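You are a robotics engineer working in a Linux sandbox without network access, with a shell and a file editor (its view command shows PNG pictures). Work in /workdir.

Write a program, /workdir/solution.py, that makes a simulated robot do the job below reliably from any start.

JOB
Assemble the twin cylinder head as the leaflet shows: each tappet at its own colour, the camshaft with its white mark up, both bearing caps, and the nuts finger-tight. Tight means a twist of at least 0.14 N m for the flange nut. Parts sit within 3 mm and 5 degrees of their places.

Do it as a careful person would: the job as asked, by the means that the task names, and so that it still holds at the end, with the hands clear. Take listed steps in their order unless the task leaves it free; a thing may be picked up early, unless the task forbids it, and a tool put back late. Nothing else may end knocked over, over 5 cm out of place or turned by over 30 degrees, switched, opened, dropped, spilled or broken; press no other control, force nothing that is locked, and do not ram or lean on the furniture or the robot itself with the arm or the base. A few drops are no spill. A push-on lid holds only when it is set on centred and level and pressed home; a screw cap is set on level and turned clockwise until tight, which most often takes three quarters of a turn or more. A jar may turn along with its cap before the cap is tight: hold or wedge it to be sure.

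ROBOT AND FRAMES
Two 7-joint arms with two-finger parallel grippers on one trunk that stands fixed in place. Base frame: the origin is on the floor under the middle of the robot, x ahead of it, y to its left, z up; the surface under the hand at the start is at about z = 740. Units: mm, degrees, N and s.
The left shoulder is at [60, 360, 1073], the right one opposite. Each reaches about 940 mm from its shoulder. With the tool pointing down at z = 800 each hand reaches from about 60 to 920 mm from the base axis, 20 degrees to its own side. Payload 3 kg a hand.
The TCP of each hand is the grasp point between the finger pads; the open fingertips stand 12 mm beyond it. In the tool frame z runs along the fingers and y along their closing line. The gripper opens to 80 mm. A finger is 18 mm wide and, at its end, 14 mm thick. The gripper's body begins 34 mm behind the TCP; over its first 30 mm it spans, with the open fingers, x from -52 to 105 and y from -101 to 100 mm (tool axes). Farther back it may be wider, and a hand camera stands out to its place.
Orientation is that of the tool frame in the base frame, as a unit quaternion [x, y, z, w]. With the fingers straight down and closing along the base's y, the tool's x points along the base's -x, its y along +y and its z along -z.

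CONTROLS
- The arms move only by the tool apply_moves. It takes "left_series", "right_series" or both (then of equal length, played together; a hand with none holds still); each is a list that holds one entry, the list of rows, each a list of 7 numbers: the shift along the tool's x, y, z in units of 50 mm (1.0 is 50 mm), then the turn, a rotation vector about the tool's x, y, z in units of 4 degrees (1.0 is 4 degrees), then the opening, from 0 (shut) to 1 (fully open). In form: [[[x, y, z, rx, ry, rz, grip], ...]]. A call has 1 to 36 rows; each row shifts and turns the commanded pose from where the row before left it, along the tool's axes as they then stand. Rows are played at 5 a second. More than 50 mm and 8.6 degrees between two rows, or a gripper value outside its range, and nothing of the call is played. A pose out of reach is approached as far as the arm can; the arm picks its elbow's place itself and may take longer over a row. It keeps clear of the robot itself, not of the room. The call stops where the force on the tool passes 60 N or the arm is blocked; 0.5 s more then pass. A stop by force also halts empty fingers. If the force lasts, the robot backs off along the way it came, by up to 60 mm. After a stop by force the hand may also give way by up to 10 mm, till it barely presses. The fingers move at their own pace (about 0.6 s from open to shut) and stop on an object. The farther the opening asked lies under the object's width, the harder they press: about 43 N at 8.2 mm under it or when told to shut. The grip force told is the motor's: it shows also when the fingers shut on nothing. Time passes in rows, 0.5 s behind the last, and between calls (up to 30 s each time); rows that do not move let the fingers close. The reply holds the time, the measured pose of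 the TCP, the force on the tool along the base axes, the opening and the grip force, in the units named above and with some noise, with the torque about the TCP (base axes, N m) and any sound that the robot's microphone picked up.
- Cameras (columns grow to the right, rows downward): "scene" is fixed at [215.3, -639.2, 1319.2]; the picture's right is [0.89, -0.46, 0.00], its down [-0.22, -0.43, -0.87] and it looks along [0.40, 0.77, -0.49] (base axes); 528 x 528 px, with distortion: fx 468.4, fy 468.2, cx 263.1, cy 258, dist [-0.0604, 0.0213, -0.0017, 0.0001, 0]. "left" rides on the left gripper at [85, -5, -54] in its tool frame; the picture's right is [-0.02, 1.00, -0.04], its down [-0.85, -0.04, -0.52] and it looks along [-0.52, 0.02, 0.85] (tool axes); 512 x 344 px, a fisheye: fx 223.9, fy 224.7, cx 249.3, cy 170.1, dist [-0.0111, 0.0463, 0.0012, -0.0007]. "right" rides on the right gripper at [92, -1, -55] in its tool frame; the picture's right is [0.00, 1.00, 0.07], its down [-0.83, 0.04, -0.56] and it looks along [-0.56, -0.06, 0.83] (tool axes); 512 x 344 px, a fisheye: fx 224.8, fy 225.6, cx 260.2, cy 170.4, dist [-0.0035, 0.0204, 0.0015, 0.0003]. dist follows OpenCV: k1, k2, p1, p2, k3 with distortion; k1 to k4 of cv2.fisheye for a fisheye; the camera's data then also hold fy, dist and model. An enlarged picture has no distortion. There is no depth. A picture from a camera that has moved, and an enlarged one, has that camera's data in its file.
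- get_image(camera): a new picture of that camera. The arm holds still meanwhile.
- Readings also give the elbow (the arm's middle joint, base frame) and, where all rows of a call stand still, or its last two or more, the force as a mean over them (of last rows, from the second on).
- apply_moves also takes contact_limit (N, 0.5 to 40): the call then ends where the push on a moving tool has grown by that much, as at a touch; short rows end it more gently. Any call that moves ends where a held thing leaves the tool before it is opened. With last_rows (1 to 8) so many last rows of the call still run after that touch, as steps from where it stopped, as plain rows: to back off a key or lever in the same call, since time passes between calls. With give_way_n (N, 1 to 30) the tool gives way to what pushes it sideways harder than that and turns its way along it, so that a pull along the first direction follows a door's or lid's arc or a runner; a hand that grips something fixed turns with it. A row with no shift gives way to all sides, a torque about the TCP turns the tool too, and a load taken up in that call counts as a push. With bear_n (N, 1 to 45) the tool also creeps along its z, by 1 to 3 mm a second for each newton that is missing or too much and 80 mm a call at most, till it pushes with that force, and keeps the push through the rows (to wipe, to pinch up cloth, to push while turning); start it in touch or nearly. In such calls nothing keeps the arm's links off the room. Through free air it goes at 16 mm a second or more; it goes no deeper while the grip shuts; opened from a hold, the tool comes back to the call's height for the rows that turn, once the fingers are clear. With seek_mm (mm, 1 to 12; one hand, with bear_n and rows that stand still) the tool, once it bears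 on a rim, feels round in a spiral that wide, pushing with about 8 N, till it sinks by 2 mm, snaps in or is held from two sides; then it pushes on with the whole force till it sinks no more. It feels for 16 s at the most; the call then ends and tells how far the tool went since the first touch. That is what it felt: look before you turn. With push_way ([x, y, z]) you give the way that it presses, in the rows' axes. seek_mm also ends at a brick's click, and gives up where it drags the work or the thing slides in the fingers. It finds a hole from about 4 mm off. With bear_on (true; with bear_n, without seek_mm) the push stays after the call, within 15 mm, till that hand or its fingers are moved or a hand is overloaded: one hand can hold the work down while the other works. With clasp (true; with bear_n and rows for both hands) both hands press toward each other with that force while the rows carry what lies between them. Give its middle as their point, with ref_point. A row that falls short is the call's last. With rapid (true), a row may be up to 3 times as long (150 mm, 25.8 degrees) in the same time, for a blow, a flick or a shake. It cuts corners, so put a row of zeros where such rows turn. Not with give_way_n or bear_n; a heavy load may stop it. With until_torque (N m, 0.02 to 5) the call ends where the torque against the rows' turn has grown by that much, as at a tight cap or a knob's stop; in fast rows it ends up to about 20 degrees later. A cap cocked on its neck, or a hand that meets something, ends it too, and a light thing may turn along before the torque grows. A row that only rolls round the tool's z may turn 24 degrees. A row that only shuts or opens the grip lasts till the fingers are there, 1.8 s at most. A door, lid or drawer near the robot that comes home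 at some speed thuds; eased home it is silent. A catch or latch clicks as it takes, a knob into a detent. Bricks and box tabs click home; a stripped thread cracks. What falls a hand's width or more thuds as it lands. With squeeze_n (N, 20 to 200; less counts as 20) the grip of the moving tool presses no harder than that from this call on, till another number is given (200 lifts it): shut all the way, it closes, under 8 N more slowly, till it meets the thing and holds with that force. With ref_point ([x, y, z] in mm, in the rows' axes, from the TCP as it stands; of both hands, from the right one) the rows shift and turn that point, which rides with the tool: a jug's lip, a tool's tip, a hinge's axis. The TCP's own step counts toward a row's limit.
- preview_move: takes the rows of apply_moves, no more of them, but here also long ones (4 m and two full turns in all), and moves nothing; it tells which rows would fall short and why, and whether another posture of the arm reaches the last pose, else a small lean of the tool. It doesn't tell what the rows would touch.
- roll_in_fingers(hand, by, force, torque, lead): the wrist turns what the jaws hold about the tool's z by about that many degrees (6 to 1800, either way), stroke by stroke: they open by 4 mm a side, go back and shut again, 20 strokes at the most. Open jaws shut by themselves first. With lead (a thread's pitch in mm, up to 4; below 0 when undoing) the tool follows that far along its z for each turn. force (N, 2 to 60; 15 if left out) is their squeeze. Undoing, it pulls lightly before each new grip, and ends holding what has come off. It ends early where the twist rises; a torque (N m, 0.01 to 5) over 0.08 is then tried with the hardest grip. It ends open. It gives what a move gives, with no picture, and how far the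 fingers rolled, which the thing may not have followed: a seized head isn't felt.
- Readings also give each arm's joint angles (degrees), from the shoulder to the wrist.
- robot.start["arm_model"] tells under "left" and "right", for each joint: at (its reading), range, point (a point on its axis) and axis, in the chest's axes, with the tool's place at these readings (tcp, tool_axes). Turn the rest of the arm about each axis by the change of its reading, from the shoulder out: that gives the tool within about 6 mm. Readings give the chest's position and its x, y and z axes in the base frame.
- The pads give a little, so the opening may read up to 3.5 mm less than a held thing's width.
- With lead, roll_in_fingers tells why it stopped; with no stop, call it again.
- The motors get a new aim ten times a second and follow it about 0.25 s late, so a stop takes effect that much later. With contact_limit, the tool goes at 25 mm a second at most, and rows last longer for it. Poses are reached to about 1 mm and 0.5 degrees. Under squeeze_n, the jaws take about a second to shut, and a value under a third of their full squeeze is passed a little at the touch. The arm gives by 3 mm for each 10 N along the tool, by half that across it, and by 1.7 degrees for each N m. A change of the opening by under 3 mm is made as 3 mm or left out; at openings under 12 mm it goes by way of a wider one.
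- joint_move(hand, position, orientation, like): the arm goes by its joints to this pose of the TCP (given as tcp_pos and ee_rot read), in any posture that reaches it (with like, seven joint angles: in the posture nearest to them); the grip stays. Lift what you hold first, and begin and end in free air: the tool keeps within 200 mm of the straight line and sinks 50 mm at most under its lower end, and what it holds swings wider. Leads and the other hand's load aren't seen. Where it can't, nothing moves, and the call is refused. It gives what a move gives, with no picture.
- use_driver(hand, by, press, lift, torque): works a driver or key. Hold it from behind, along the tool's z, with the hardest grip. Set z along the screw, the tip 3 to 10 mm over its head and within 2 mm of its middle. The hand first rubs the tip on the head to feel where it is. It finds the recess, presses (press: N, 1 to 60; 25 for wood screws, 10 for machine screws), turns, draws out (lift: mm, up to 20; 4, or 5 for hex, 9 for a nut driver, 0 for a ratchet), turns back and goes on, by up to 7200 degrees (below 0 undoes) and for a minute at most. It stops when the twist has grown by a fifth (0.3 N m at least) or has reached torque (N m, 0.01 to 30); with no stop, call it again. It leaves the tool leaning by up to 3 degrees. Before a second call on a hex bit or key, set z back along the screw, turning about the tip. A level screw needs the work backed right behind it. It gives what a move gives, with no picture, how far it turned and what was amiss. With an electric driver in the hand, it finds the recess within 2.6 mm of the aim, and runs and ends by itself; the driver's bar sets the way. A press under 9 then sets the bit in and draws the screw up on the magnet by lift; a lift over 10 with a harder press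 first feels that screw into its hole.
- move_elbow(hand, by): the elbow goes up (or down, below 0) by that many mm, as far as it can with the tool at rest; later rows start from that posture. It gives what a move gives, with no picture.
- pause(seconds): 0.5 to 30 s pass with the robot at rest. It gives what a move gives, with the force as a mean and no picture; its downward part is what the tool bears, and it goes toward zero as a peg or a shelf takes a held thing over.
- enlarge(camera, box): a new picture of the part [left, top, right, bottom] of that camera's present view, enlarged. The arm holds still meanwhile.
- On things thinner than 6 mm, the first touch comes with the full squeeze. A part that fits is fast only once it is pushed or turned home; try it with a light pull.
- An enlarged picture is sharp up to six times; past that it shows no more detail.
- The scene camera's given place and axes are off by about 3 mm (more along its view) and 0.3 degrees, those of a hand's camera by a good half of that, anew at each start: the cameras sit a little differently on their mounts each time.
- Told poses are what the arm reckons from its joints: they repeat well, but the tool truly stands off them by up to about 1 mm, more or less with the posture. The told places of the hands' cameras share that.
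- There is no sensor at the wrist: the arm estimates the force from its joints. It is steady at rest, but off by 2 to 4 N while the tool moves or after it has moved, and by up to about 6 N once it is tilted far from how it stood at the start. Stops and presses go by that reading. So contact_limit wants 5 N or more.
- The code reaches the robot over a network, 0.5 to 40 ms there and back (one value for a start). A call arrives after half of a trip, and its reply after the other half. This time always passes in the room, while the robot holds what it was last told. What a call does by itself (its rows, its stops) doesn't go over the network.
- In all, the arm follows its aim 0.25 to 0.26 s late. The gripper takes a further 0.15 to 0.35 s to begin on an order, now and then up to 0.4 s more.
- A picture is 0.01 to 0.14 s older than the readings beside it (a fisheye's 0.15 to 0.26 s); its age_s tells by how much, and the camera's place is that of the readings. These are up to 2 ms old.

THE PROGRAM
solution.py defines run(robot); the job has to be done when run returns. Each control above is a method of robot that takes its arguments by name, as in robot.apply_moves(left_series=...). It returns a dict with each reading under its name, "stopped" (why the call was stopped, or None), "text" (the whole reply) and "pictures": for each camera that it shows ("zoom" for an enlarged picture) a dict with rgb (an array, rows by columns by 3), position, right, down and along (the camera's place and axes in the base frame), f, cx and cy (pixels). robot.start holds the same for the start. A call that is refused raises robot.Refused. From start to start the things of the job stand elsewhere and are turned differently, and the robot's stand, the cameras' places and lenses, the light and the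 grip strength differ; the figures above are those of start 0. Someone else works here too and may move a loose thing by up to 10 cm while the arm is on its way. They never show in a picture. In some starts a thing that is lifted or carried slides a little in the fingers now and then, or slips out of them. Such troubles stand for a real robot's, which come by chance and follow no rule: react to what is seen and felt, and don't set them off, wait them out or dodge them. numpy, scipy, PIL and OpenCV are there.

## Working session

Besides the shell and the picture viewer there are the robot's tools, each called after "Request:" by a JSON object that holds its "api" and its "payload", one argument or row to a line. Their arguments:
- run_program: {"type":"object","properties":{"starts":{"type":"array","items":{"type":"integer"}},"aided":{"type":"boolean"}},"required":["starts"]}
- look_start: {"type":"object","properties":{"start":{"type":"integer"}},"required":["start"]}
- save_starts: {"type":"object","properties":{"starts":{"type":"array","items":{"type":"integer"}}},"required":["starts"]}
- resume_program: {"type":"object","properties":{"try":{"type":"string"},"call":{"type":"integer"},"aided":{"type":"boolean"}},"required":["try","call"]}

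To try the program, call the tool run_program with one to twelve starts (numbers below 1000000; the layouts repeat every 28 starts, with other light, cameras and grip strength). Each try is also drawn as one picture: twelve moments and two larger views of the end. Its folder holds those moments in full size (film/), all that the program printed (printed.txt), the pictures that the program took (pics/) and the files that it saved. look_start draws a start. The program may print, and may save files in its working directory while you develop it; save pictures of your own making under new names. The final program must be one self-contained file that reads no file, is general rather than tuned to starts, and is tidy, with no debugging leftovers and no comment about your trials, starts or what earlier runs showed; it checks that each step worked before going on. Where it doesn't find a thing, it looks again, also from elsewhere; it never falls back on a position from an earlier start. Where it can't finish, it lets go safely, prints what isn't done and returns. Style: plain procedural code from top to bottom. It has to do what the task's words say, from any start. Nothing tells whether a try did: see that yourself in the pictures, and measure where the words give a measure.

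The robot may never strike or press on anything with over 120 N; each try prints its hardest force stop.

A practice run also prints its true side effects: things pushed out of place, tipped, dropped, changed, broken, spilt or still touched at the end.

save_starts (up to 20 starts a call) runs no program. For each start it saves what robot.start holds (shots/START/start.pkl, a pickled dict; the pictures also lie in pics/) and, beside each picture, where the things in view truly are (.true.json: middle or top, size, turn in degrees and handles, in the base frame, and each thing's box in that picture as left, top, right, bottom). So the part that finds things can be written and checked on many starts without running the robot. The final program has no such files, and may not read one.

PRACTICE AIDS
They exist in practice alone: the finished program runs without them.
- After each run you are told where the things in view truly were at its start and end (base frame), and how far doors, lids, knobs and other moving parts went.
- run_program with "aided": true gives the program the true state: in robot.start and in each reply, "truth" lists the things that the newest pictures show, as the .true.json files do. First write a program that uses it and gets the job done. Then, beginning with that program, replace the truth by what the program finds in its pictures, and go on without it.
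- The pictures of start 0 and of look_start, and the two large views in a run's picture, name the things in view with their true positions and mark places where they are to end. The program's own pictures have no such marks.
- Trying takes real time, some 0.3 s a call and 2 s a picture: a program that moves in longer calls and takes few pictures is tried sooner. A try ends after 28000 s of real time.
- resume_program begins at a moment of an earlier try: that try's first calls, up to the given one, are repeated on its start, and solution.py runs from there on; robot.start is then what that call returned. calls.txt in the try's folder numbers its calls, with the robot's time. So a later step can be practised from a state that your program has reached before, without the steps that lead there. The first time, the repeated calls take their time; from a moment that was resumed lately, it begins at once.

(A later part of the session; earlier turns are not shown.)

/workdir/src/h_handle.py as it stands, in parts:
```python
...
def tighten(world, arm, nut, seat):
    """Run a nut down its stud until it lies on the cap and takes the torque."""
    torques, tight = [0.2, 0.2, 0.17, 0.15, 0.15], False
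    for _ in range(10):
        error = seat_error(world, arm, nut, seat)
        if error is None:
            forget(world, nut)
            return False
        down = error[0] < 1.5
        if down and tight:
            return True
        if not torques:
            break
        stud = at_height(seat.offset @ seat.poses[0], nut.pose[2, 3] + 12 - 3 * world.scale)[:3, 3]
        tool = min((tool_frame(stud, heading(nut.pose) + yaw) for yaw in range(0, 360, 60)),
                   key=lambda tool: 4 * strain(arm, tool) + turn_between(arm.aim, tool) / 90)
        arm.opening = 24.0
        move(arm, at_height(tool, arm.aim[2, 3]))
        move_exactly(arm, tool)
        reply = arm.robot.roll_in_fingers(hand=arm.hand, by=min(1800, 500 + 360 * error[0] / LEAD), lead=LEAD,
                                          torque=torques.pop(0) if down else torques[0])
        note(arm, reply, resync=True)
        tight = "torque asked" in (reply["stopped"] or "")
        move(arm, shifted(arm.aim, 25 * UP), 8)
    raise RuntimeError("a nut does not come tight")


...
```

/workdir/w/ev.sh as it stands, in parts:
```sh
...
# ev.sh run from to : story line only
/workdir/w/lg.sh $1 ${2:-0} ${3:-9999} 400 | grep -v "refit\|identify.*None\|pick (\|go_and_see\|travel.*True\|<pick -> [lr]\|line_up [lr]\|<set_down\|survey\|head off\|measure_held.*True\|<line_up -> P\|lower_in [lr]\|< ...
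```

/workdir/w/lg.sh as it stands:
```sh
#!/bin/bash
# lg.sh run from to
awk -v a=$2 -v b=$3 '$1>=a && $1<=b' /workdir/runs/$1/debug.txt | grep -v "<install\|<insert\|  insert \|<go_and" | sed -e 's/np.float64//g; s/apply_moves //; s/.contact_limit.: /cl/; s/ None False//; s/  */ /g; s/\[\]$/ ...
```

Request:
{"api": "run_program", "payload": {
  "starts": [140,141,142,143,144,145,146,147,148,149,150,151],
  "aided": true
}}

```text
start 140: the program ran to its end; ended at 850 s after 331 calls; force stops 0; side effects: none; picture: runs/030_start140/film.png
truly, at the start (base frame, mm): red tappet middle [542.0, 429.0, 754.0], turned 46.0 degrees; yellow tappet middle [489.0, 508.0, 754.0], turned -53.0 degrees; green tappet middle [624.0, 403.0, 754.0], turned 122.0 degrees; blue tappet middle [566.0, 330.0, 754.0], turned -146.0 degrees; camshaft middle [493.0, 134.0, 775.0], turned -95.0 degrees; bearing cap middle [655.0, -123.0, 750.0], turned -148.0 degrees; bearing cap middle [662.0, -261.0, 750.0], turned 98.0 degrees; flange nut middle [445.0, -126.0, 748.0], turned -157.0 degrees; flange nut middle [449.0, -187.0, 748.0], turned 12.0 degrees; flange nut middle [512.0, -41.0, 748.0], turned 15.0 degrees; flange nut middle [547.0, -198.0, 748.0], turned 101.0 degrees; leaflet middle [1004.0, -32.0, 869.0], turned -101.0 degrees
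truly, at the end (base frame, mm): red tappet middle [676.0, 167.0, 835.0], turned -49.0 degrees; yellow tappet middle [673.0, 125.0, 835.0], turned 0.0 degrees; green tappet middle [669.0, 83.0, 835.0], turned 119.0 degrees; blue tappet middle [666.0, 41.0, 835.0], turned 74.0 degrees; camshaft middle [672.0, 118.0, 864.0], turned -95.0 degrees; bearing cap middle [679.0, 203.0, 874.0], turned -95.0 degrees; bearing cap middle [662.0, 5.0, 874.0], turned 85.0 degrees; flange nut middle [709.0, 200.0, 890.0], turned 126.0 degrees; flange nut middle [650.0, 205.0, 893.0], turned 29.0 degrees; flange nut middle [512.0, -41.0, 748.0], turned 15.0 degrees; flange nut middle [547.0, -198.0, 748.0], turned 101.0 degrees
Stopped: a nut does not come tight
Not fitted: nut, nut, nut
TRUE tap4 1.4/0 cam1 0.8/0 cap2 1.3/0 nut4 263.5/0
real 943 cpu 73 travel@85 line_up@85 measure_held@96 pick@98 look_again@101 pick@101 travel@328

start 141: the program ran to its end; ended at 1610 s after 590 calls; force stops 0; side effects: none; picture: runs/030_start141/film.png
truly, at the start (base frame, mm): red tappet middle [436.0, 366.0, 745.0], turned 84.0 degrees; yellow tappet middle [673.0, 397.0, 745.0], turned -89.0 degrees; green tappet middle [400.0, 323.0, 745.0], turned -118.0 degrees; blue tappet middle [545.0, 350.0, 745.0], turned 39.0 degrees; camshaft middle [512.0, 112.0, 765.0], turned -79.0 degrees; bearing cap middle [792.0, -85.0, 741.0], turned 174.0 degrees; bearing cap middle [783.0, -209.0, 741.0], turned 175.0 degrees; flange nut middle [612.0, -113.0, 739.0], turned 25.0 degrees; flange nut middle [640.0, -161.0, 739.0], turned -3.0 degrees; flange nut middle [625.0, -81.0, 739.0], turned 162.0 degrees; flange nut middle [687.0, -242.0, 739.0], turned -168.0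 degrees
truly, at the end (base frame, mm): red tappet middle [680.0, 191.0, 823.0], turned 18.0 degrees; yellow tappet middle [688.0, 152.0, 823.0], turned -48.0 degrees; green tappet middle [695.0, 113.0, 823.0], turned -133.0 degrees; blue tappet middle [703.0, 74.0, 823.0], turned 5.0 degrees; camshaft middle [689.0, 147.0, 850.0], turned -79.0 degrees; bearing cap middle [710.0, 39.0, 859.0], turned 101.0 degrees; bearing cap middle [673.0, 226.0, 859.0], turned 101.0 degrees; flange nut middle [701.0, 231.0, 875.0], turned 152.0 degrees; flange nut middle [737.0, 45.0, 875.0], turned -171.0 degrees; flange nut middle [682.0, 34.0, 875.0], turned -27.0 degrees; flange nut middle [646.0, 220.0, 875.0], turned -70.0 degrees
The cylinder head is assembled.
TRUE tap4 1.1/0 cam1 1.6/0 cap2 1.5/0 nut4 1.4/0
real 1647 cpu 160 travel@200 line_up@200 look_again@252 pick@252 line_up@275 line_up@344 pick@390 line_up@403 line_up@435 line_up@466 line_up@496

start 142: the program ran to its end; ended at 529 s after 278 calls; force stops 0; side effects: none; picture: runs/030_start142/film.png
truly, at the start (base frame, mm): red tappet middle [608.0, 292.0, 751.0], turned 65.0 degrees; yellow tappet middle [556.0, 342.0, 751.0], turned -142.0 degrees; green tappet middle [447.0, 369.0, 751.0], turned -105.0 degrees; blue tappet middle [532.0, 195.0, 751.0], turned 31.0 degrees; camshaft middle [406.0, 32.0, 758.0], turned 92.0 degrees; bearing cap middle [625.0, -283.0, 747.0], turned -50.0 degrees; bearing cap middle [559.0, -389.0, 747.0], turned -94.0 degrees; flange nut middle [378.0, -185.0, 746.0], turned 95.0 degrees; flange nut middle [392.0, -376.0, 746.0], turned -54.0 degrees; flange nut middle [601.0, -225.0, 746.0], turned -11.0 degrees; flange nut middle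 [369.0, -248.0, 746.0], turned 164.0 degrees
truly, at the end (base frame, mm): red tappet middle [618.0, 19.0, 825.0], turned -30.0 degrees; yellow tappet middle [614.0, -19.0, 825.0], turned -149.0 degrees; green tappet middle [610.0, -56.0, 825.0], turned -112.0 degrees; blue tappet middle [605.0, -94.0, 825.0], turned 25.0 degrees; camshaft middle [613.0, -25.0, 851.0], turned -96.0 degrees; bearing cap middle [602.0, -128.0, 860.0], turned -96.0 degrees; bearing cap middle [622.0, 52.0, 860.0], turned -97.0 degrees; flange nut middle [648.0, 49.0, 878.0], turned 17.0 degrees; flange nut middle [392.0, -376.0, 746.0], turned -54.0 degrees; flange nut middle [601.0, -225.0, 746.0], turned -11.0 degrees; flange nut middle [369.0, -248.0, 746.0], turned 164.0 degrees; leaflet middle [938.0, -140.0, 877.0], turned -93.0 degrees
Stopped: a nut does not come tight
Not fitted: nut, nut, nut, nut
TRUE tap4 1.0/0 cam1 0.9/1 cap2 1.1/0 nut4 336.5/0
real 667 cpu 85 travel@275

start 143: the program ran to its end; ended at 637 s after 303 calls; force stops 0; side effects: none; picture: runs/030_start143/film.png
truly, at the start (base frame, mm): red tappet middle [534.0, 418.0, 759.0], turned 35.0 degrees; yellow tappet middle [618.0, 474.0, 759.0], turned 137.0 degrees; green tappet middle [634.0, 417.0, 759.0], turned 78.0 degrees; blue tappet middle [593.0, 548.0, 759.0], turned 109.0 degrees; camshaft middle [550.0, 166.0, 777.0], turned -90.0 degrees; bearing cap middle [697.0, -41.0, 755.0], turned -74.0 degrees; bearing cap middle [571.0, -40.0, 755.0], turned -158.0 degrees; flange nut middle [705.0, -123.0, 753.0], turned -14.0 degrees; flange nut middle [621.0, -178.0, 753.0], turned 26.0 degrees; flange nut middle [619.0, -48.0, 753.0], turned 49.0 degrees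; flange nut middle [745.0, -159.0, 753.0], turned 112.0 degrees; leaflet middle [970.0, -18.0, 870.0], turned -96.0 degrees
truly, at the end (base frame, mm): red tappet middle [730.0, 210.0, 831.0], turned -56.0 degrees; yellow tappet middle [730.0, 174.0, 831.0], turned 137.0 degrees; green tappet middle [730.0, 137.0, 831.0], turned 79.0 degrees; blue tappet middle [731.0, 99.0, 831.0], turned 110.0 degrees; camshaft middle [730.0, 168.0, 856.0], turned -90.0 degrees; bearing cap middle [731.0, 67.0, 865.0], turned -90.0 degrees; bearing cap middle [729.0, 243.0, 865.0], turned -89.0 degrees; flange nut middle [703.0, 243.0, 886.0], turned -14.0 degrees; flange nut middle [621.0, -178.0, 753.0], turned 26.0 degrees; flange nut middle [755.0, 243.0, 880.0], turned -127.0 degrees
Stopped: a nut does not come tight
Not fitted: nut, nut, nut
TRUE tap4 1.5/0 cam1 1.9/1 cap2 2.3/0 nut4 286.8/0
real 747 cpu 85

start 144: the program ran to its end; ended at 1545 s after 418 calls; force stops 0; side effects: none; picture: runs/030_start144/film.png
truly, at the start (base frame, mm): red tappet middle [446.0, 315.0, 748.0], turned -48.0 degrees; yellow tappet middle [399.0, 47.0, 748.0], turned 115.0 degrees; green tappet middle [511.0, 170.0, 748.0], turned -72.0 degrees; blue tappet middle [440.0, 173.0, 748.0], turned 15.0 degrees; camshaft middle [338.0, -19.0, 769.0], turned -95.0 degrees; bearing cap middle [648.0, -156.0, 744.0], turned -168.0 degrees; bearing cap middle [578.0, -307.0, 744.0], turned 167.0 degrees; flange nut middle [413.0, -253.0, 742.0], turned 57.0 degrees; flange nut middle [430.0, -299.0, 742.0], turned 140.0 degrees; flange nut middle [331.0, -304.0, 742.0], turned 34.0 degrees; flange nut middle [482.0, -327.0, 742.0], turned 178.0 degrees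; leaflet middle [808.0, -228.0, 869.0], turned -102.0 degrees
truly, at the end (base frame, mm): red tappet middle [521.0, 13.0, 828.0], turned -142.0 degrees; yellow tappet middle [518.0, -28.0, 828.0], turned 96.0 degrees; green tappet middle [515.0, -68.0, 828.0], turned -78.0 degrees; blue tappet middle [512.0, -109.0, 828.0], turned -21.0 degrees; camshaft middle [518.0, -34.0, 856.0], turned -95.0 degrees; bearing cap middle [509.0, -145.0, 865.0], turned -94.0 degrees; bearing cap middle [525.0, 49.0, 865.0], turned -95.0 degrees; flange nut middle [537.0, -147.0, 882.0], turned 117.0 degrees; flange nut middle [553.0, 46.0, 882.0], turned -156.0 degrees; flange nut middle [480.0, -143.0, 882.0], turned 88.0 degrees; flange nut middle [496.0, 51.0, 882.0], turned -137.0 degrees
The cylinder head is assembled.
TRUE tap4 1.9/0 cam1 0.5/1 cap2 1.0/0 nut4 1.1/0
real 1567 cpu 87

start 145: the program ran to its end; ended at 781 s after 330 calls; force stops 0; side effects: none; picture: runs/030_start145/film.png
truly, at the start (base frame, mm): red tappet middle [500.0, 197.0, 745.0], turned -166.0 degrees; yellow tappet middle [624.0, 120.0, 745.0], turned -79.0 degrees; green tappet middle [571.0, 198.0, 745.0], turned 159.0 degrees; blue tappet middle [380.0, 214.0, 745.0], turned 101.0 degrees; camshaft middle [399.0, -58.0, 767.0], turned -97.0 degrees; bearing cap middle [574.0, -330.0, 741.0], turned 150.0 degrees; bearing cap middle [495.0, -452.0, 741.0], turned -35.0 degrees; flange nut middle [433.0, -194.0, 739.0], turned 155.0 degrees; flange nut middle [308.0, -325.0, 739.0], turned 114.0 degrees; flange nut middle [330.0, -246.0, 739.0], turned -23.0 degrees; flange nut middle [379.0, -264.0, 739.0], turned 177.0 degrees
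truly, at the end (base frame, mm): red tappet middle [584.0, -31.0, 828.0], turned -84.0 degrees; yellow tappet middle [578.0, -74.0, 828.0], turned -80.0 degrees; green tappet middle [573.0, -116.0, 828.0], turned 154.0 degrees; blue tappet middle [568.0, -158.0, 828.0], turned -178.0 degrees; camshaft middle [578.0, -79.0, 857.0], turned -97.0 degrees; bearing cap middle [589.0, 6.0, 867.0], turned 83.0 degrees; bearing cap middle [564.0, -195.0, 867.0], turned -98.0 degrees; flange nut middle [618.0, 2.0, 884.0], turned -5.0 degrees; flange nut middle [308.0, -325.0, 739.0], turned 114.0 degrees; flange nut middle [330.0, -246.0, 739.0], turned -23.0 degrees; flange nut middle [559.0, 9.0, 888.0], turned 131.0 degrees
Stopped: a nut does not come tight
Not fitted: nut, nut, nut
TRUE tap4 1.1/0 cam1 2.2/0 cap2 1.9/0 nut4 299.1/0
real 855 cpu 73 travel@82 line_up@82 travel@96 line_up@96 travel@327

start 146: the program ran to its end; ended at 1222 s after 378 calls; force stops 0; side effects: none; picture: runs/030_start146/film.png
truly, at the start (base frame, mm): red tappet middle [780.0, -272.0, 752.0], turned 90.0 degrees; yellow tappet middle [569.0, -9.0, 752.0], turned 68.0 degrees; green tappet middle [791.0, -195.0, 752.0], turned 70.0 degrees; blue tappet middle [644.0, -62.0, 752.0], turned -143.0 degrees; camshaft middle [469.0, -277.0, 772.0], turned -121.0 degrees; bearing cap middle [398.0, -475.0, 748.0], turned -78.0 degrees; bearing cap middle [469.0, -644.0, 748.0], turned -102.0 degrees; flange nut middle [297.0, -478.0, 746.0], turned -70.0 degrees; flange nut middle [291.0, -588.0, 746.0], turned -98.0 degrees; flange nut middle [544.0, -589.0, 746.0], turned 43.0 degrees; flange nut middle [469.0, -605.0, 746.0], turned -55.0 degrees
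truly, at the end (base frame, mm): red tappet middle [647.0, -331.0, 830.0], turned 74.0 degrees; yellow tappet middle [627.0, -365.0, 830.0], turned 67.0 degrees; green tappet middle [606.0, -399.0, 830.0], turned 24.0 degrees; blue tappet middle [585.0, -433.0, 830.0], turned -100.0 degrees; camshaft middle [623.0, -370.0, 857.0], turned -121.0 degrees; bearing cap middle [665.0, -301.0, 866.0], turned -121.0 degrees; bearing cap middle [567.0, -464.0, 866.0], turned -121.0 degrees; flange nut middle [543.0, -449.0, 882.0], turned 164.0 degrees; flange nut middle [591.0, -478.0, 883.0], turned 141.0 degrees; flange nut middle [641.0, -286.0, 882.0], turned -78.0 degrees; flange nut middle [689.0, -315.0, 883.0], turned -176.0 degrees
The cylinder head is assembled.
TRUE tap4 1.0/0 cam1 0.5/1 cap2 0.9/0 nut4 1.0/0
real 1295 cpu 82

start 147: the program ran to its end; ended at 483 s after 287 calls; force stops 0; side effects: none; picture: runs/030_start147/film.png
truly, at the start (base frame, mm): red tappet middle [747.0, 303.0, 744.0], turned -12.0 degrees; yellow tappet middle [664.0, 363.0, 744.0], turned -150.0 degrees; green tappet middle [587.0, 248.0, 744.0], turned 165.0 degrees; blue tappet middle [520.0, 221.0, 744.0], turned -64.0 degrees; camshaft middle [544.0, 23.0, 766.0], turned -95.0 degrees; bearing cap middle [782.0, -264.0, 740.0], turned 121.0 degrees; bearing cap middle [528.0, -358.0, 740.0], turned 116.0 degrees; flange nut middle [498.0, -235.0, 738.0], turned 77.0 degrees; flange nut middle [609.0, -405.0, 738.0], turned 87.0 degrees; flange nut middle [671.0, -279.0, 738.0], turned 99.0 degrees; flange nut middle [622.0, -340.0, 738.0], turned 107.0 degrees
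truly, at the end (base frame, mm): red tappet middle [728.0, 55.0, 829.0], turned -107.0 degrees; yellow tappet middle [724.0, 12.0, 829.0], turned -149.0 degrees; green tappet middle [719.0, -31.0, 829.0], turned 162.0 degrees; blue tappet middle [716.0, -74.0, 829.0], turned 11.0 degrees; camshaft middle [723.0, 6.0, 858.0], turned -95.0 degrees; bearing cap middle [712.0, -112.0, 868.0], turned 85.0 degrees; bearing cap middle [731.0, 93.0, 868.0], turned -96.0 degrees; flange nut middle [498.0, -235.0, 738.0], turned 77.0 degrees; flange nut middle [609.0, -405.0, 738.0], turned 87.0 degrees; flange nut middle [671.0, -279.0, 738.0], turned 99.0 degrees; flange nut middle [761.0, 90.0, 893.0], turned 100.0 degrees
Stopped: a nut does not come tight
Not fitted: nut, nut, nut, nut
TRUE tap4 1.6/0 cam1 1.0/0 cap2 1.1/0 nut4 339.1/0
real 588 cpu 73 travel@146 line_up@146

start 148: the program ran to its end; ended at 492 s after 273 calls; force stops 0; side effects: none; picture: runs/030_start148/film.png
truly, at the start (base frame, mm): red tappet middle [474.0, 258.0, 754.0], turned 104.0 degrees; yellow tappet middle [588.0, 324.0, 754.0], turned -106.0 degrees; green tappet middle [499.0, 339.0, 754.0], turned 94.0 degrees; blue tappet middle [343.0, 280.0, 754.0], turned 1.0 degrees; camshaft middle [406.0, 125.0, 773.0], turned -87.0 degrees; bearing cap middle [587.0, -67.0, 750.0], turned -21.0 degrees; bearing cap middle [588.0, -208.0, 750.0], turned -109.0 degrees; flange nut middle [364.0, -3.0, 748.0], turned 176.0 degrees; flange nut middle [566.0, -317.0, 748.0], turned 138.0 degrees; flange nut middle [466.0, -26.0, 748.0], turned -102.0 degrees; flange nut middle [420.0, -94.0, 748.0], turned -108.0 degrees; leaflet middle [833.0, 115.0, 874.0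], turned -100.0 degrees
truly, at the end (base frame, mm): red tappet middle [584.0, 178.0, 830.0], turned 17.0 degrees; yellow tappet middle [586.0, 140.0, 830.0], turned -103.0 degrees; green tappet middle [588.0, 100.0, 830.0], turned 95.0 degrees; blue tappet middle [590.0, 61.0, 830.0], turned 94.0 degrees; camshaft middle [586.0, 134.0, 857.0], turned -87.0 degrees; bearing cap middle [592.0, 28.0, 866.0], turned -86.0 degrees; bearing cap middle [583.0, 213.0, 866.0], turned -87.0 degrees; flange nut middle [364.0, -3.0, 748.0], turned 176.0 degrees; flange nut middle [566.0, -317.0, 748.0], turned 138.0 degrees; flange nut middle [466.0, -26.0, 748.0], turned -102.0 degrees; flange nut middle [610.0, 214.0, 885.0], turned -153.0 degrees; leaflet middle [833.0, 115.0, 874.0], turned -100.0 degrees
Stopped: a nut does not come tight
Not fitted: nut, nut, nut, nut
TRUE tap4 1.9/0 cam1 2.8/0 cap2 3.2/0 nut4 366.2/0
real 627 cpu 76 look_again@146 pick@146 travel@270

start 149: the program ran to its end; ended at 1343 s after 418 calls; force stops 0; side effects: none; picture: runs/030_start149/film.png
truly, at the start (base frame, mm): red tappet middle [656.0, 565.0, 746.0], turned 36.0 degrees; yellow tappet middle [557.0, 436.0, 746.0], turned 13.0 degrees; green tappet middle [423.0, 512.0, 746.0], turned -14.0 degrees; blue tappet middle [410.0, 453.0, 746.0], turned 158.0 degrees; camshaft middle [503.0, 235.0, 765.0], turned -77.0 degrees; bearing cap middle [609.0, 81.0, 742.0], turned 15.0 degrees; bearing cap middle [712.0, -12.0, 742.0], turned 84.0 degrees; flange nut middle [482.0, 60.0, 740.0], turned -150.0 degrees; flange nut middle [512.0, -3.0, 740.0], turned -131.0 degrees; flange nut middle [580.0, -19.0, 740.0], turned -35.0 degrees; flange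 nut middle [525.0, -144.0, 740.0], turned -124.0 degrees
truly, at the end (base frame, mm): red tappet middle [669.0, 318.0, 822.0], turned -101.0 degrees; yellow tappet middle [678.0, 280.0, 822.0], turned 10.0 degrees; green tappet middle [686.0, 242.0, 822.0], turned -16.0 degrees; blue tappet middle [695.0, 204.0, 822.0], turned 156.0 degrees; camshaft middle [679.0, 275.0, 848.0], turned -77.0 degrees; bearing cap middle [662.0, 351.0, 857.0], turned 103.0 degrees; bearing cap middle [702.0, 171.0, 857.0], turned 103.0 degrees; flange nut middle [635.0, 346.0, 873.0], turned 131.0 degrees; flange nut middle [688.0, 357.0, 873.0], turned 122.0 degrees; flange nut middle [675.0, 165.0, 873.0], turned -141.0 degrees; flange nut middle [729.0, 177.0, 873.0], turned 139.0 degrees
The cylinder head is assembled.
TRUE tap4 1.0/0 cam1 1.5/1 cap2 1.1/0 nut4 1.5/0
real 1406 cpu 110 look_again@146 pick@146 look_again@194 pick@194 look_again@346 pick@346

start 150: the program ran to its end; ended at 690 s after 294 calls; force stops 0; side effects: none; picture: runs/030_start150/film.png
truly, at the start (base frame, mm): red tappet middle [554.0, 349.0, 744.0], turned 35.0 degrees; yellow tappet middle [449.0, 336.0, 744.0], turned 22.0 degrees; green tappet middle [649.0, 387.0, 744.0], turned -120.0 degrees; blue tappet middle [485.0, 431.0, 744.0], turned -36.0 degrees; camshaft middle [550.0, 158.0, 764.0], turned -76.0 degrees; bearing cap middle [668.0, -9.0, 741.0], turned -172.0 degrees; bearing cap middle [815.0, -201.0, 741.0], turned 5.0 degrees; flange nut middle [721.0, -155.0, 739.0], turned -148.0 degrees; flange nut middle [547.0, -78.0, 739.0], turned 61.0 degrees; flange nut middle [522.0, 13.0, 739.0], turned -77.0 degrees; flange nut middle [677.0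, -116.0, 739.0], turned -107.0 degrees
truly, at the end (base frame, mm): red tappet middle [714.0, 245.0, 820.0], turned -41.0 degrees; yellow tappet middle [723.0, 207.0, 820.0], turned 22.0 degrees; green tappet middle [732.0, 169.0, 820.0], turned -115.0 degrees; blue tappet middle [741.0, 132.0, 820.0], turned -37.0 degrees; camshaft middle [725.0, 201.0, 846.0], turned -76.0 degrees; bearing cap middle [706.0, 277.0, 855.0], turned -77.0 degrees; bearing cap middle [750.0, 99.0, 855.0], turned -75.0 degrees; flange nut middle [721.0, -155.0, 739.0], turned -148.0 degrees; flange nut middle [679.0, 271.0, 874.0], turned 37.0 degrees; flange nut middle [732.0, 284.0, 871.0], turned 46.0 degrees; flange nut middle [677.0, -116.0, 739.0], turned -107.0 degrees; leaflet middle [944.0, 286.0, 872.0], turned -69.0 degrees
Stopped: a nut does not come tight
Not fitted: nut, nut, nut
TRUE tap4 2.0/0 cam1 0.9/2 cap2 1.0/0 nut4 280.6/0
real 793 cpu 73 look_again@134 pick@134 travel@291

start 151: the program ran to its end; ended at 692 s after 299 calls; force stops 0; side effects: none; picture: runs/030_start151/film.png
truly, at the start (base frame, mm): red tappet middle [524.0, 570.0, 747.0], turned -78.0 degrees; yellow tappet middle [467.0, 392.0, 747.0], turned 48.0 degrees; green tappet middle [391.0, 526.0, 747.0], turned -149.0 degrees; blue tappet middle [299.0, 614.0, 747.0], turned 173.0 degrees; camshaft middle [424.0, 245.0, 766.0], turned -77.0 degrees; bearing cap middle [684.0, 93.0, 743.0], turned 41.0 degrees; bearing cap middle [747.0, 3.0, 743.0], turned -27.0 degrees; flange nut middle [491.0, 31.0, 742.0], turned -33.0 degrees; flange nut middle [442.0, -23.0, 742.0], turned 64.0 degrees; flange nut middle [494.0, 162.0, 742.0], turned -95.0 degrees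; flange nut middle [613.0, -13.0, 742.0], turned 63.0 degrees
truly, at the end (base frame, mm): red tappet middle [590.0, 326.0, 819.0], turned 161.0 degrees; yellow tappet middle [598.0, 290.0, 819.0], turned 46.0 degrees; green tappet middle [606.0, 253.0, 819.0], turned -150.0 degrees; blue tappet middle [615.0, 217.0, 819.0], turned 83.0 degrees; camshaft middle [599.0, 284.0, 845.0], turned -77.0 degrees; bearing cap middle [622.0, 186.0, 853.0], turned 102.0 degrees; bearing cap middle [583.0, 357.0, 853.0], turned -78.0 degrees; flange nut middle [557.0, 352.0, 872.0], turned -24.0 degrees; flange nut middle [442.0, -23.0, 742.0], turned 64.0 degrees; flange nut middle [494.0, 162.0, 742.0], turned -95.0 degrees; flange nut middle [608.0, 363.0, 868.0], turned 18.0 degrees; leaflet middle [809.0, 333.0, 866.0], turned -74.0 degrees
Stopped: a nut does not come tight
Not fitted: nut, nut, nut
TRUE tap4 2.2/0 cam1 1.8/0 cap2 2.4/0 nut4 283.1/0
real 768 cpu 67 travel@112 line_up@112 travel@296
```

```bash
cd /workdir && for s in 140 142 143 147 148; do echo == $s; n=$(grep -n "^ *[0-9]* *[0-9]*  *tighten" runs/030_start$s/debug.txt | tail -1 | cut -d: -f1); tail -n +$n runs/030_start$s/debug.txt | grep "roll_in\|seat_error\|\* \|short" | head -9 | sed -e 's/  */ /g; s/np.float64//g; s/the commanded pose.*one//; s/seat_error [a-z]* //; s/roll_in_fingers//' | cut -c1-330; done
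```

```text
== 140
 297 727 {nut P([650.2 205.5 897.1] y39.9 t0.4) False None} seat -> (6.12,0.27) 
 300 799 *  {'hand': 'left', 'by': 1800, 'lead': 1.25, 'torque': 0.2} [650.2, 205.4, 901.7] F [-0.5, -2.5, 0.3] gap 22.3 ['fingers rolled: 1060.0', 'strokes: 7']
 302 800 {nut P([650. 205.6 897. ] y39.9 t0.3) False None} seat -> (1.49,0.49) 
 303 803 ! short left [-0.59 0.02 0.32] 95.0 [-49.6, 98.8, 102.6, 108.0, -94.9, 103.9, -208.9] []
 304 804 ! short left [-0.99 -0.48 25.78] 95.0 [-50.3, 94.4, 100.0, 107.8, -91.6, 100.4, -208.6] []
 305 807 *  {'hand': 'left', 'by': (928.7482570945394), 'lead': 1.25, 'torque': 0.2} [648.9, 205.1, 927.0] F [0.5, -1.5, -0.6] gap 0.0 ['fingers rolled: 0.0', 'strokes: 0', 'stopped: the jaws are shut, and hold nothing']
 307 809 {nut P([649.8 205.4 892.4] y59.5 t0.5) False None} seat -> (1.40,0.23) 
 308 810 ! short left [-2.89 -0.68 -0.24] 38.3 [-50.3, 90.9, 100.9, 107.4, -87.9, 100.2, -208.9] []
 309 812 ! short left [-3.89 -0.68 48.07] 38.4 [-50.2, 92.8, 101.7, 107.7, -89.5, 101.6, -208.7] []
== 142
 239 404 {nut P([647. 49. 881.6] y8.7 t0.3) False None} seat -> (5.97,0.33) 
 242 473 *  {'hand': 'left', 'by': 1800, 'lead': 1.25, 'torque': 0.2} [648.2, 48.2, 886.0] F [1.1, 0.2, -0.3] gap 19.8 ['fingers rolled: 1160.0', 'strokes: 7']
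 244 475 {nut P([647.3 49.3 880.7] y8.3 t0.4) False None} seat -> (1.29,0.35) 
 245 477 ! short left [ 1.28 -0.57 0.72] 97.6 [-29.5, 88.2, 94.0, 94.9, -88.5, 93.2, -208.9] []
 246 478 ! short left [ 1.18 -0.77 25.88] 97.5 [-29.3, 89.5, 95.0, 94.8, -89.8, 94.4, -208.9] []
 247 482 *  {'hand': 'left', 'by': (872.388708989678), 'lead': 1.25, 'torque': 0.2} [648.5, 48.4, 911.1] F [1.3, 0.7, -0.5] gap 0.0 ['fingers rolled: 0.0', 'strokes: 0', 'stopped: the jaws are shut, and hold nothing']
 249 483 {nut P([647.5 49.2 876.1] y-11.9 t0.4) False None} seat -> (1.78,1.33) 
 250 485 ! short left [ 0.38 -0.97 -0.12] 92.7 [-28.8, 89.7, 98.2, 94.3, -89.8, 97.7, -208.9] []
 251 486 ! short left [ 0.28 -0.97 50.09] 92.7 [-28.8, 89.7, 98.2, 94.3, -89.8, 97.7, -208.9] []
== 143
 249 546 {nut P([703.3 243.6 886.2] y15.1 t0.3) False None} seat -> (6.26,0.24) 
 250 548 ! short right [-2.03 -7.73 -0.24] 33.1 [62.8, 76.8, -61.2, 44.8, 89.5, 62.3, 118.8] []
 251 549 ! short right [ -4.13 -10.23 32.56] 32.0 [63.6, 76.5, -61.4, 46.2, 88.6, 62.3, 118.3] []
 252 552 *  {'hand': 'right', 'by': 1800, 'lead': 1.25, 'torque': 0.2} [699.4, 233.7, 929.2] F [3.0, -0.1, 1.1] gap 0.8 ['fingers rolled: 0.0', 'strokes: 0', 'stopped: the jaws are shut, and hold nothing']
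 254 554 {nut P([703.9 243.4 886.3] y15.5 t0.4) False None} seat -> (4.77,0.95) 
 255 555 ! short right [ -5.93 -10.13 -3.22] 31.5 [64.4, 76.8, -66.1, 45.8, 91.4, 65.7, 119.1] []
 256 557 ! short right [ -8.43 -12.33 48.55] 30.4 [65.4, 76.7, -66.4, 47.2, 90.6, 65.8, 118.7] []
 257 560 *  {'hand': 'right', 'by': 1800, 'lead': 1.25, 'torque': 0.2} [695.3, 231.2, 942.4] F [0.3, -0.4, 0.7] gap 0.0 ['fingers rolled: 0.0', 'strokes: 0', 'stopped: the jaws are shut, and hold nothing']
 259 562 {nut P([703.5 243.5 884.8] y15.4 t1.1) False None} seat -> (6.62,1.51) 
== 147
 234 395 {nut P([762.1 91.2 894.5] y9.7 t0.3) False None} seat -> (7.13,0.29) 
 235 396 ! short right [-1.73 -2.28 -0.32] 17.9 [60.2, 79.1, -78.3, 51.3, 89.7, 78.6, 118.7] []
 236 398 ! short right [-4.33 -3.28 34.23] 16.5 [60.8, 81.0, -81.7, 51.3, 91.7, 80.3, 118.6] []
 237 401 *  {'hand': 'right', 'by': 1800, 'lead': 1.25, 'torque': 0.2} [757.2, 87.8, 937.0] F [0.2, 1.3, 1.1] gap 0.0 ['fingers rolled: 0.0', 'strokes: 0', 'stopped: the jaws are shut, and hold nothing']
 238 402 ! short right [ -0.8 0.4 -11.9] 0.0 [60.7, 79.9, -81.8, 51.1, 90.9, 81.1, 119.0] []
 239 402 {nut P([761.9 90.8 894. ] y9.3 t0.4) False None} seat -> (6.30,0.29) 
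 240 403 ! short right [-5.43 -4.28 0.2 ] 16.1 [60.5, 79.9, -81.8, 50.8, 90.5, 81.5, 118.8] []
 241 406 ! short right [-10.33 -3.18 40.47] 14.5 [61.3, 80.4, -81.9, 51.2, 89.3, 81.6, 118.7] []
 242 409 *  {'hand': 'right', 'by': 1800, 'lead': 1.25, 'torque': 0.2} [751.1, 87.9, 942.5] F [-1.7, 0.0, 1.9] gap 0.0 ['fingers rolled: 0.0', 'strokes: 0', 'stopped: the jaws are shut, and hold nothing']
== 148
 229 366 {nut P([609.1 214.2 888.6] y48.0 t0.1) False None} seat -> (6.44,0.24) 
 232 433 *  {'hand': 'left', 'by': 1800, 'lead': 1.25, 'torque': 0.2} [609.7, 214.0, 894.6] F [1.5, -0.2, -3.1] gap 21.5 ['fingers rolled: 1130.0', 'strokes: 7']
 234 435 {nut P([609.2 214.3 887.6] y47.5 t0.4) False None} seat -> (1.23,0.41) 
 235 437 ! short left [ 0.29 -0.28 -0.12] 43.7 [-57.3, 85.2, 94.3, 116.6, -83.8, 91.3, -208.7] []
 236 438 ! short left [-0.61 -1.48 27.56] 43.2 [-55.4, 98.7, 100.8, 116.6, -93.1, 103.1, -208.8] []
 237 441 *  {'hand': 'left', 'by': (854.0157795349623), 'lead': 1.25, 'torque': 0.2} [608.4, 212.5, 919.0] F [1.6, -0.5, 0.4] gap 0.0 ['fingers rolled: 0.0', 'strokes: 0', 'stopped: the jaws are shut, and hold nothing']
 239 443 {nut P([609.3 214.1 882.4] y47.9 t0.4) False None} seat -> (1.72,1.19) 
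 240 444 ! short left [-2.51 -2.58 0.14] 83.0 [-54.5, 98.6, 103.9, 116.4, -92.2, 105.9, -208.7] []
 241 445 ! short left [-4.91 -4.08 50.88] 82.5 [-54.5, 98.6, 103.8, 116.9, -92.1, 105.8, -208.8] []
```

```bash
cd /workdir && w/lg.sh 030_start147 215 235 220 | grep -v refit; w/lg.sh 030_start143 225 250 220 | grep -v refit; grep -h "roll_in" runs/030_start14[1469]/debug.txt | sed -e "s/.*'by': //; s/np.float64//; s/'lead.*gap//; s/\(\.[0-9]\)[0-9]*/\1/g" | cut -c1-150
```

```text
 215 366 identify [ 622.38 -340.04 732.53] 10 -> (nut,P([ 622.5 -338.9 739.8] y16.8 t0.2)) [1.2s]
 215 366 look_again right {nut P([ 622.4 -340. 740.1] y16.2 t0.3) False None} -> True [1.7s]
 216 366 plan_grip ({nut P([ 622.5 -339. 739.6] y17.0 t0.3) False None}) seat -> right P([ 621.6 -342.5 750.5] y-103.0 t156.0) w24.0 c2.4 
 217 369 travel right P([ 621.6 -342.5 810.5] y-103.0 t156.0) -> True 
 220 376 shut 13.3
 221 376 measure_held right -> True 
 221 376 <pick -> right [3.0s]
 221 376 line_up right seat
 222 376 preview: right hand would fall short: row 16, 17, 18, 19, 20 (row 16: joint 7 at its end (1 is at the shoulder); short by 26.0 mm and 2.0 degrees; another posture of the arm reaches the last pose)
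 223 376 measure_held right -> True 
 226 386 travel right P([760.2 86. 927.2] y-110.3 t155.2) -> True 
 227 386 measure_held right -> True 
 228 386 head off [-0.22 1.23 0.47] [-0.14 0.08 0.02] [(0.56)]
 230 389 <line_up -> P([760. 87.3 898.6] y-110.6 t155.2) [1.4s]
 230 389 lower_in right seat P([760. 87.3 898.6] y-110.6 t155.2)
 231 391 * {cl9} [760.6, 87.6, 906.3] F [-1.2, 1.0, 3.9] gap 13.3 ["stopped in row 8 (right hand): the force on the tool changed by as much as was asked; the commanded pose now lies on the row's line, as far along as the
 231 391 <lower_in -> True 
 233 395 tighten right {nut P([762.1 91.2 894.5] y9.7 t0.3) False None} seat
 234 395 seat_error right {nut P([762.1 91.2 894.5] y9.7 t0.3) False None} seat -> (7.13,0.29) 
 235 396 ! short right [-1.73 -2.28 -0.32] 17.9 [60.2, 79.1, -78.3, 51.3, 89.7, 78.6, 118.7] 
 225 492 seat_error left {nut P([755.1 243. 881.9] y15.5 t0.7) False None} seat -> (-0.43,0.57) 
 225 492 <tighten -> True 
 225 492 install seat[703.5 243.2 878. ]
 225 492 pick ({nut P([575.3 165.8 753.2] y0.5 t94.5) False None},{nut P([575.9 150. 753.2] y0.6 t92.3) False None},{nut P([ 707.3 -122.2 751.9] y30.0 t179.9) False None}) seat
 226 506 travel left P([ 329.9 520. 1123.1] y-0.0 t180.0) -> True 
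 227 506 plan_grip ({nut P([575.3 165.8 753.2] y0.5 t94.5) False None},{nut P([575.9 150. 753.2] y0.6 t92.3) False None},{nut P([ 707.3 -122.2 751.9] y30.0 t179.9) False None}) seat -> right P([ 704.1 -120.4 762.4] y-30.
 228 514 travel right P([ 704.1 -120.4 822.4] y-30.0 t156.0) -> True 
 229 514 identify [ 707.28 -122.22 745.36] 10 -> (nut,P([ 705.4 -122.6 752.5] y16.4 t0.2)) [1.2s]
 229 514 look_again right {nut P([ 707.3 -122.2 751.9] y30.0 t179.9) False None} -> True [1.7s]
 230 514 plan_grip ({nut P([ 705.1 -122.4 752.8] y16.5 t0.3) False None}) seat -> right P([ 703.9 -127.4 762.6] y-103.5 t146.0) w22.1 c5.9 
 231 521 travel right P([ 704.2 -127.4 822.6] y-103.5 t146.0) -> True 
 232 521 identify [ 705.06 -122.45 746.28] 10 -> (nut,P([ 705.7 -122.5 752.9] y15.4 t0.3)) [1.3s]
 232 521 look_again right {nut P([ 705.1 -122.4 752.8] y16.5 t0.3) False None} -> True [1.8s]
 233 521 plan_grip ({nut P([ 705.7 -122.5 753. ] y15.6 t0.4) False None}) seat -> right P([ 704.4 -127.3 762.8] y-104.4 t146.0) w22.8 c4.6 
 234 524 travel right P([ 704. -127.2 822.8] y-104.4 t146.0) -> True 
 236 529 shut 11.0
 237 529 measure_held right -> True 
 237 529 <pick -> right [11.6s]
 237 529 line_up right seat
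 238 529 preview: right hand would fall short: row 23, 24, 25, 26, 27, 28, 29, 30, 31 (row 23: joint 7 at its end (1 is at the shoulder); short by 13.0 mm and 1.0 degrees; another posture of the arm reaches the last pose
 239 529 measure_held right -> True 
 241 538 travel right P([701.9 236.1 913.9] y-104.6 t145.5) -> True 
 242 538 measure_held right -> True 
 243 538 head off [0.3 0.29 2.09] [-0.06 -0.14 0. ] [(0.56)]
 245 541 <line_up -> P([702.1 236.4 889.4] y-104.5 t145.3) [1.2s]
 245 541 lower_in right seat P([702.1 236.4 889.4] y-104.5 t145.3)
 246 543 <lower_in -> True 
 248 546 tighten right {nut P([703.3 243.6 886.2] y15.1 t0.3) False None} seat
 249 546 seat_error right {nut P([703.3 243.6 886.2] y15.1 t0.3) False None} seat -> (6.26,0.24) 
 250 548 ! short right [-2.03 -7.73 -0.24] 33.1 [62.8, 76.8, -61.2, 44.8, 89.5, 62.3, 118.8] 
1800,  21.8 ['fingers rolled: 1120.0', 'strokes: 7']
(1133.5),  21.1 ['fingers rolled: 912.0', 'strokes: 9', 'stopped: the twist at the wrist rose to the torque asked for']
1800,  21.6 ['fingers rolled: 1100.0', 'strokes: 7']
(1037.7),  21.6 ['fingers rolled: 968.0', 'strokes: 7']
(195.6),  21.1 ['fingers rolled: 60.0', 'strokes: 6', 'stopped: the twist at the wrist rose to the torque asked for']
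1800,  21.6 ['fingers rolled: 1070.0', 'strokes: 7']
(1108.9),  21.6 ['fingers rolled: 940.0', 'strokes: 6']
(173.1),  21.8 ['fingers rolled: 2.0', 'strokes: 2', 'stopped: the twist at the wrist rose to the torque asked for']
1800,  21.6 ['fingers rolled: 1100.0', 'strokes: 7']
(892.0),  25.5 ['fingers rolled: 892.0', 'strokes: 6']
(146.7),  21.1 ['fingers rolled: 147.0', 'strokes: 4']
(53.0),  21.1 ['fingers rolled: 53.0', 'strokes: 1']
(24.8),  21.1 ['fingers rolled: 25.0', 'strokes: 1']
(-8.1),  21.8 ['fingers rolled: 0.0', 'strokes: 2', 'stopped: the twist at the wrist rose to the torque asked for']
1800,  21.9 ['fingers rolled: 980.0', 'strokes: 6']
1800,  21.9 ['fingers rolled: 900.0', 'strokes: 6']
(838.0),  21.6 ['fingers rolled: 790.0', 'strokes: 7']
(186.2),  23.4 ['fingers rolled: 186.0', 'strokes: 3']
(260.6),  22.8 ['fingers rolled: 261.0', 'strokes: 8']
(146.1),  21.9 ['fingers rolled: 1.0', 'strokes: 2', 'stopped: the twist at the wrist rose to the torque asked for']
1800,  21.9 ['fingers rolled: 1010.0', 'strokes: 7']
(1694.2),  21.9 ['fingers rolled: 900.0', 'strokes: 6']
(701.5),  21.9 ['fingers rolled: 534.0', 'strokes: 7', 'stopped: the twist at the wrist rose to the torque asked for']
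1800,  21.9 ['fingers rolled: 1060.0', 'strokes: 7']
(1283.1),  21.9 ['fingers rolled: 900.0', 'strokes: 6']
(370.0),  21.9 ['fingers rolled: 370.0', 'strokes: 4']
(296.4),  21.9 ['fingers rolled: 296.0', 'strokes: 8']
(156.1),  22.2 ['fingers rolled: 156.0', 'strokes: 5']
(-142.5),  21.9 ['fingers rolled: -143.0', 'strokes: 2']
(289.8),  21.9 ['fingers rolled: 124.0', 'strokes: 4', 'stopped: the twist at the wrist rose to the torque asked for']
1800,  21.9 ['fingers rolled: 1180.0', 'strokes: 7']
(1335.4),  21.9 ['fingers rolled: 960.0', 'strokes: 6']
(383.0),  21.9 ['fingers rolled: 316.0', 'strokes: 6', 'stopped: the twist at the wrist rose to the torque asked for']
1800,  21.8 ['fingers rolled: 990.0', 'strokes: 7']
(1593.2),  21.4 ['fingers rolled: 910.0', 'strokes: 6']
(688.7),  21.4 ['fingers rolled: 365.0', 'strokes: 7', 'stopped: the twist at the wrist rose to the torque asked for']
1800,  21.4 ['fingers rolled: 1010.0', 'strokes: 7']
(1438.8),  21.4 ['fingers rolled: 920.0', 'strokes: 6']
(481.1),  21.4 ['fingers rolled: 312.0', 'strokes: 5', 'stopped: the twist at the wrist rose to the torque asked for']
1800,  21.4 ['fingers rolled: 970.0', 'strokes: 6']
(1521.0),  21.4 ['fingers rolled: 910.0', 'strokes: 6']
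(616.6),  21.4 ['fingers rolled: 399.0', 'strokes: 6', 'stopped: the twist at the wrist rose to the torque asked for']
1800,  21.4 ['fingers rolled: 1030.0', 'strokes: 7']
(1455.4),  21.8 ['fingers rolled: 900.0', 'strokes: 6']
(530.3),  21.4 ['fingers rolled: 322.0', 'strokes: 5', 'stopped: the twist at the wrist rose to the torque asked for']
1800,  21.3 ['fingers rolled: 1130.0', 'strokes: 7']
(1204.8),  21.3 ['fingers rolled: 1010.0', 'strokes: 7']
(176.3),  21.0 ['fingers rolled: 64.0', 'strokes: 5', 'stopped: the twist at the wrist rose to the torque asked for']
1800,  21.3 ['fingers rolled: 970.0', 'strokes: 6']
(1533.1),  21.3 ['fingers rolled: 970.0', 'strokes: 6']
(532.8),  20.6 ['fingers rolled: 389.0', 'strokes: 7', 'stopped: the twist at the wrist rose to the torque asked for']
1800,  21.3 ['fingers rolled: 1040.0', 'strokes: 7']
(1261.5),  21.3 ['fingers rolled: 950.0', 'strokes: 6']
(332.1),  22.3 ['fingers rolled: 332.0', 'strokes: 5']
(318.3),  21.4 ['fingers rolled: 181.0', 'strokes: 5', 'stopped: the twist at the wrist rose to the torque asked for']
1800,  21.3 ['fingers rolled: 1130.0', 'strokes: 7']
(1349.9),  21.3 ['fingers rolled: 1010.0', 'strokes: 7']
(329.5),  21.2 ['fingers rolled: 64.0', 'strokes: 4', 'stopped: the twist at the wrist rose to the torque asked for']
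```

```bash
cd /workdir && ls runs/030_start147 | grep -v "^o0" ; sed -n 225,236p runs/030_start147/calls.txt | cut -c1-200; rm -f w/m.png; grep -n "identify.*nut" runs/030_start143/debug.txt | head -6 | cut -c1-140; grep "find_long" runs/030_start143/debug.txt | head -5 | cut -c1-170; grep -B3 -A3 "look_again.*False" runs/030_start149/debug.txt | sed 's/  */ /g' | cut -c1-150 | grep "identify\|refit"
```

```text
bare.png
calls.txt
debug.txt
film
film.png
pics
printed.txt
solution.py
world.pkl
225 384.7 s apply_moves
226 386.3 s apply_moves
227 386.3 s enlarge
228 386.8 s enlarge
229 388.2 s apply_moves
230 389.1 s apply_moves
231 391.3 s apply_moves
232 392.6 s apply_moves
233 394.8 s apply_moves
234 394.8 s enlarge
235 396.3 s apply_moves
236 398.0 s apply_moves
29:  34    45    identify   [598.9  -53.77 745.38] 30 -> (nut,P([619.  -49.9 751.9] y16.4 t0.2)) [1.9s]
35:  40    45    identify   [584.64 164.59 745.38] 30 -> (nut,P([575.3 165.8 753.2] y0.5 t94.5)) [1.4s]
36:  41    45    identify   [582.62 140.7  745.38] 30 -> (nut,P([575.9 150.  753.2] y0.6 t92.3)) [1.4s]
55:  60    89    identify   [ 713.15 -123.87  745.38] 30 -> (nut,P([ 707.3 -122.2  751.9] y30.0 t179.9)) [1.5s]
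269: 193   316        identify   [618.96 -49.89 745.34] 10 -> (nut,P([619.4 -47.9 752.1] y17.8 t0.2)) [1.2s]
304: 229   514        identify   [ 707.28 -122.22  745.36] 10 -> (nut,P([ 705.4 -122.6  752.5] y16.4 t0.2)) [1.2s]
  30    45    find_long_thing   [554.52 160.09 773.38] 70 -> (P([548.8 152.2 773.6] y-89.5 t0.0),0.42) 
  32    45    find_long_thing   [549.01 152.22 745.38] 100 -> (P([548.6 152.  745.5] y-89.6 t0.0),0.69) 
 62 96 identify [654.65 563.6 734.34] 10 -> (tappet,P([655.2 563.9 746.4] y0.0 t0.2)) 
 62 96 refit tappet 0.72 (([0.07,0.09,-0.14]),([0.,-0.06,-0.02]))
 83 127 identify [556.47 433.89 733.98] 10 -> (tappet,P([557.3 436.6 746.5] y0.1 t0.2)) 
 83 127 refit tappet 0.83 (([-0.,0.,-0.]),([0.01,0.02,0.05]))
 104 158 identify [422.59 510.1 734.22] 10 -> (tappet,P([422.7 512.2 746.3] y-0.6 t0.3)) 
 104 158 refit tappet 0.81 (([0.03,-0.12,-0.14]),([-0.05,0.03,-0.34]))
 126 192 identify [410.24 451.47 734.01] 10 -> (tappet,P([410.3 453.5 746.3] y0.1 t0.3)) 
 126 192 refit tappet 0.83 (([0.01,-0.06,-0.08]),([-0.02,0.03,0.03]))
 146 221 refit camshaft 0.64 (([0.53,1.7,0.28]),([0.17,0.23,-0.23]))
 154 234 refit camshaft 0.68 (([0.7,2.02,0.32]),([0.2,0.2,0.08]))
 175 275 identify [608.81 79.84 733.64] 10 -> (cap,P([609.3 82.2 741.2] y14.8 t0.4)) 
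 175 275 refit cap 0.75 (([0.07,-0.3,-0.4]),([-0.25,0.02,0.02]))
 194 305 identify [712.76 -13.94 733.75] 10 -> None 
 194 305 refit cap 0.21 None
 206 342 identify [673.27 63.41 733.47] 10 -> (cap,P([673.1 62.2 741.9] y84.5 t0.3)) 
 206 342 refit cap 0.71 (([0.07,-0.08,-0.16]),([-0.19,-0.11,0.07]))
 227 377 identify [511.68 -4.94 733.89] 10 -> (nut,P([511. -3.5 740.6] y18.6 t0.2)) [1.3s]
 227 377 refit nut 0.71 (([0.06,0.02,-0.08]),([-0.04,-0.1,0.37]))
 265 594 identify [481.62 58.22 733.86] 10 -> (nut,P([482.9 59.6 740.6] y-0.3 t0.2)) [1.2s]
 265 594 refit nut 0.81 (([0.06,0.,0.08]),([0.06,-0.,-0.05]))
 301 829 identify [ 525.85 -145.33 734.02] 10 -> (nut,P([ 524.7 -143.2 740.6] y26.8 t0.1)) [1.2s]
 301 829 refit nut 0.78 (([-0.01,-0.07,-0.08]),([-0.05,0.05,-0.34]))
 346 1092 identify [548.65 153.95 734.12] 10 -> None 
 346 1092 refit nut 0.41 None
 354 1105 identify [579.52 -20.69 733.99] 10 -> (nut,P([578.6 -19.3 740.6] y-3.6 t0.3)) [1.2s]
 354 1105 refit nut 0.71 (([0.08,-0.,-0.1]),([-0.07,-0.12,-0.7]))
```

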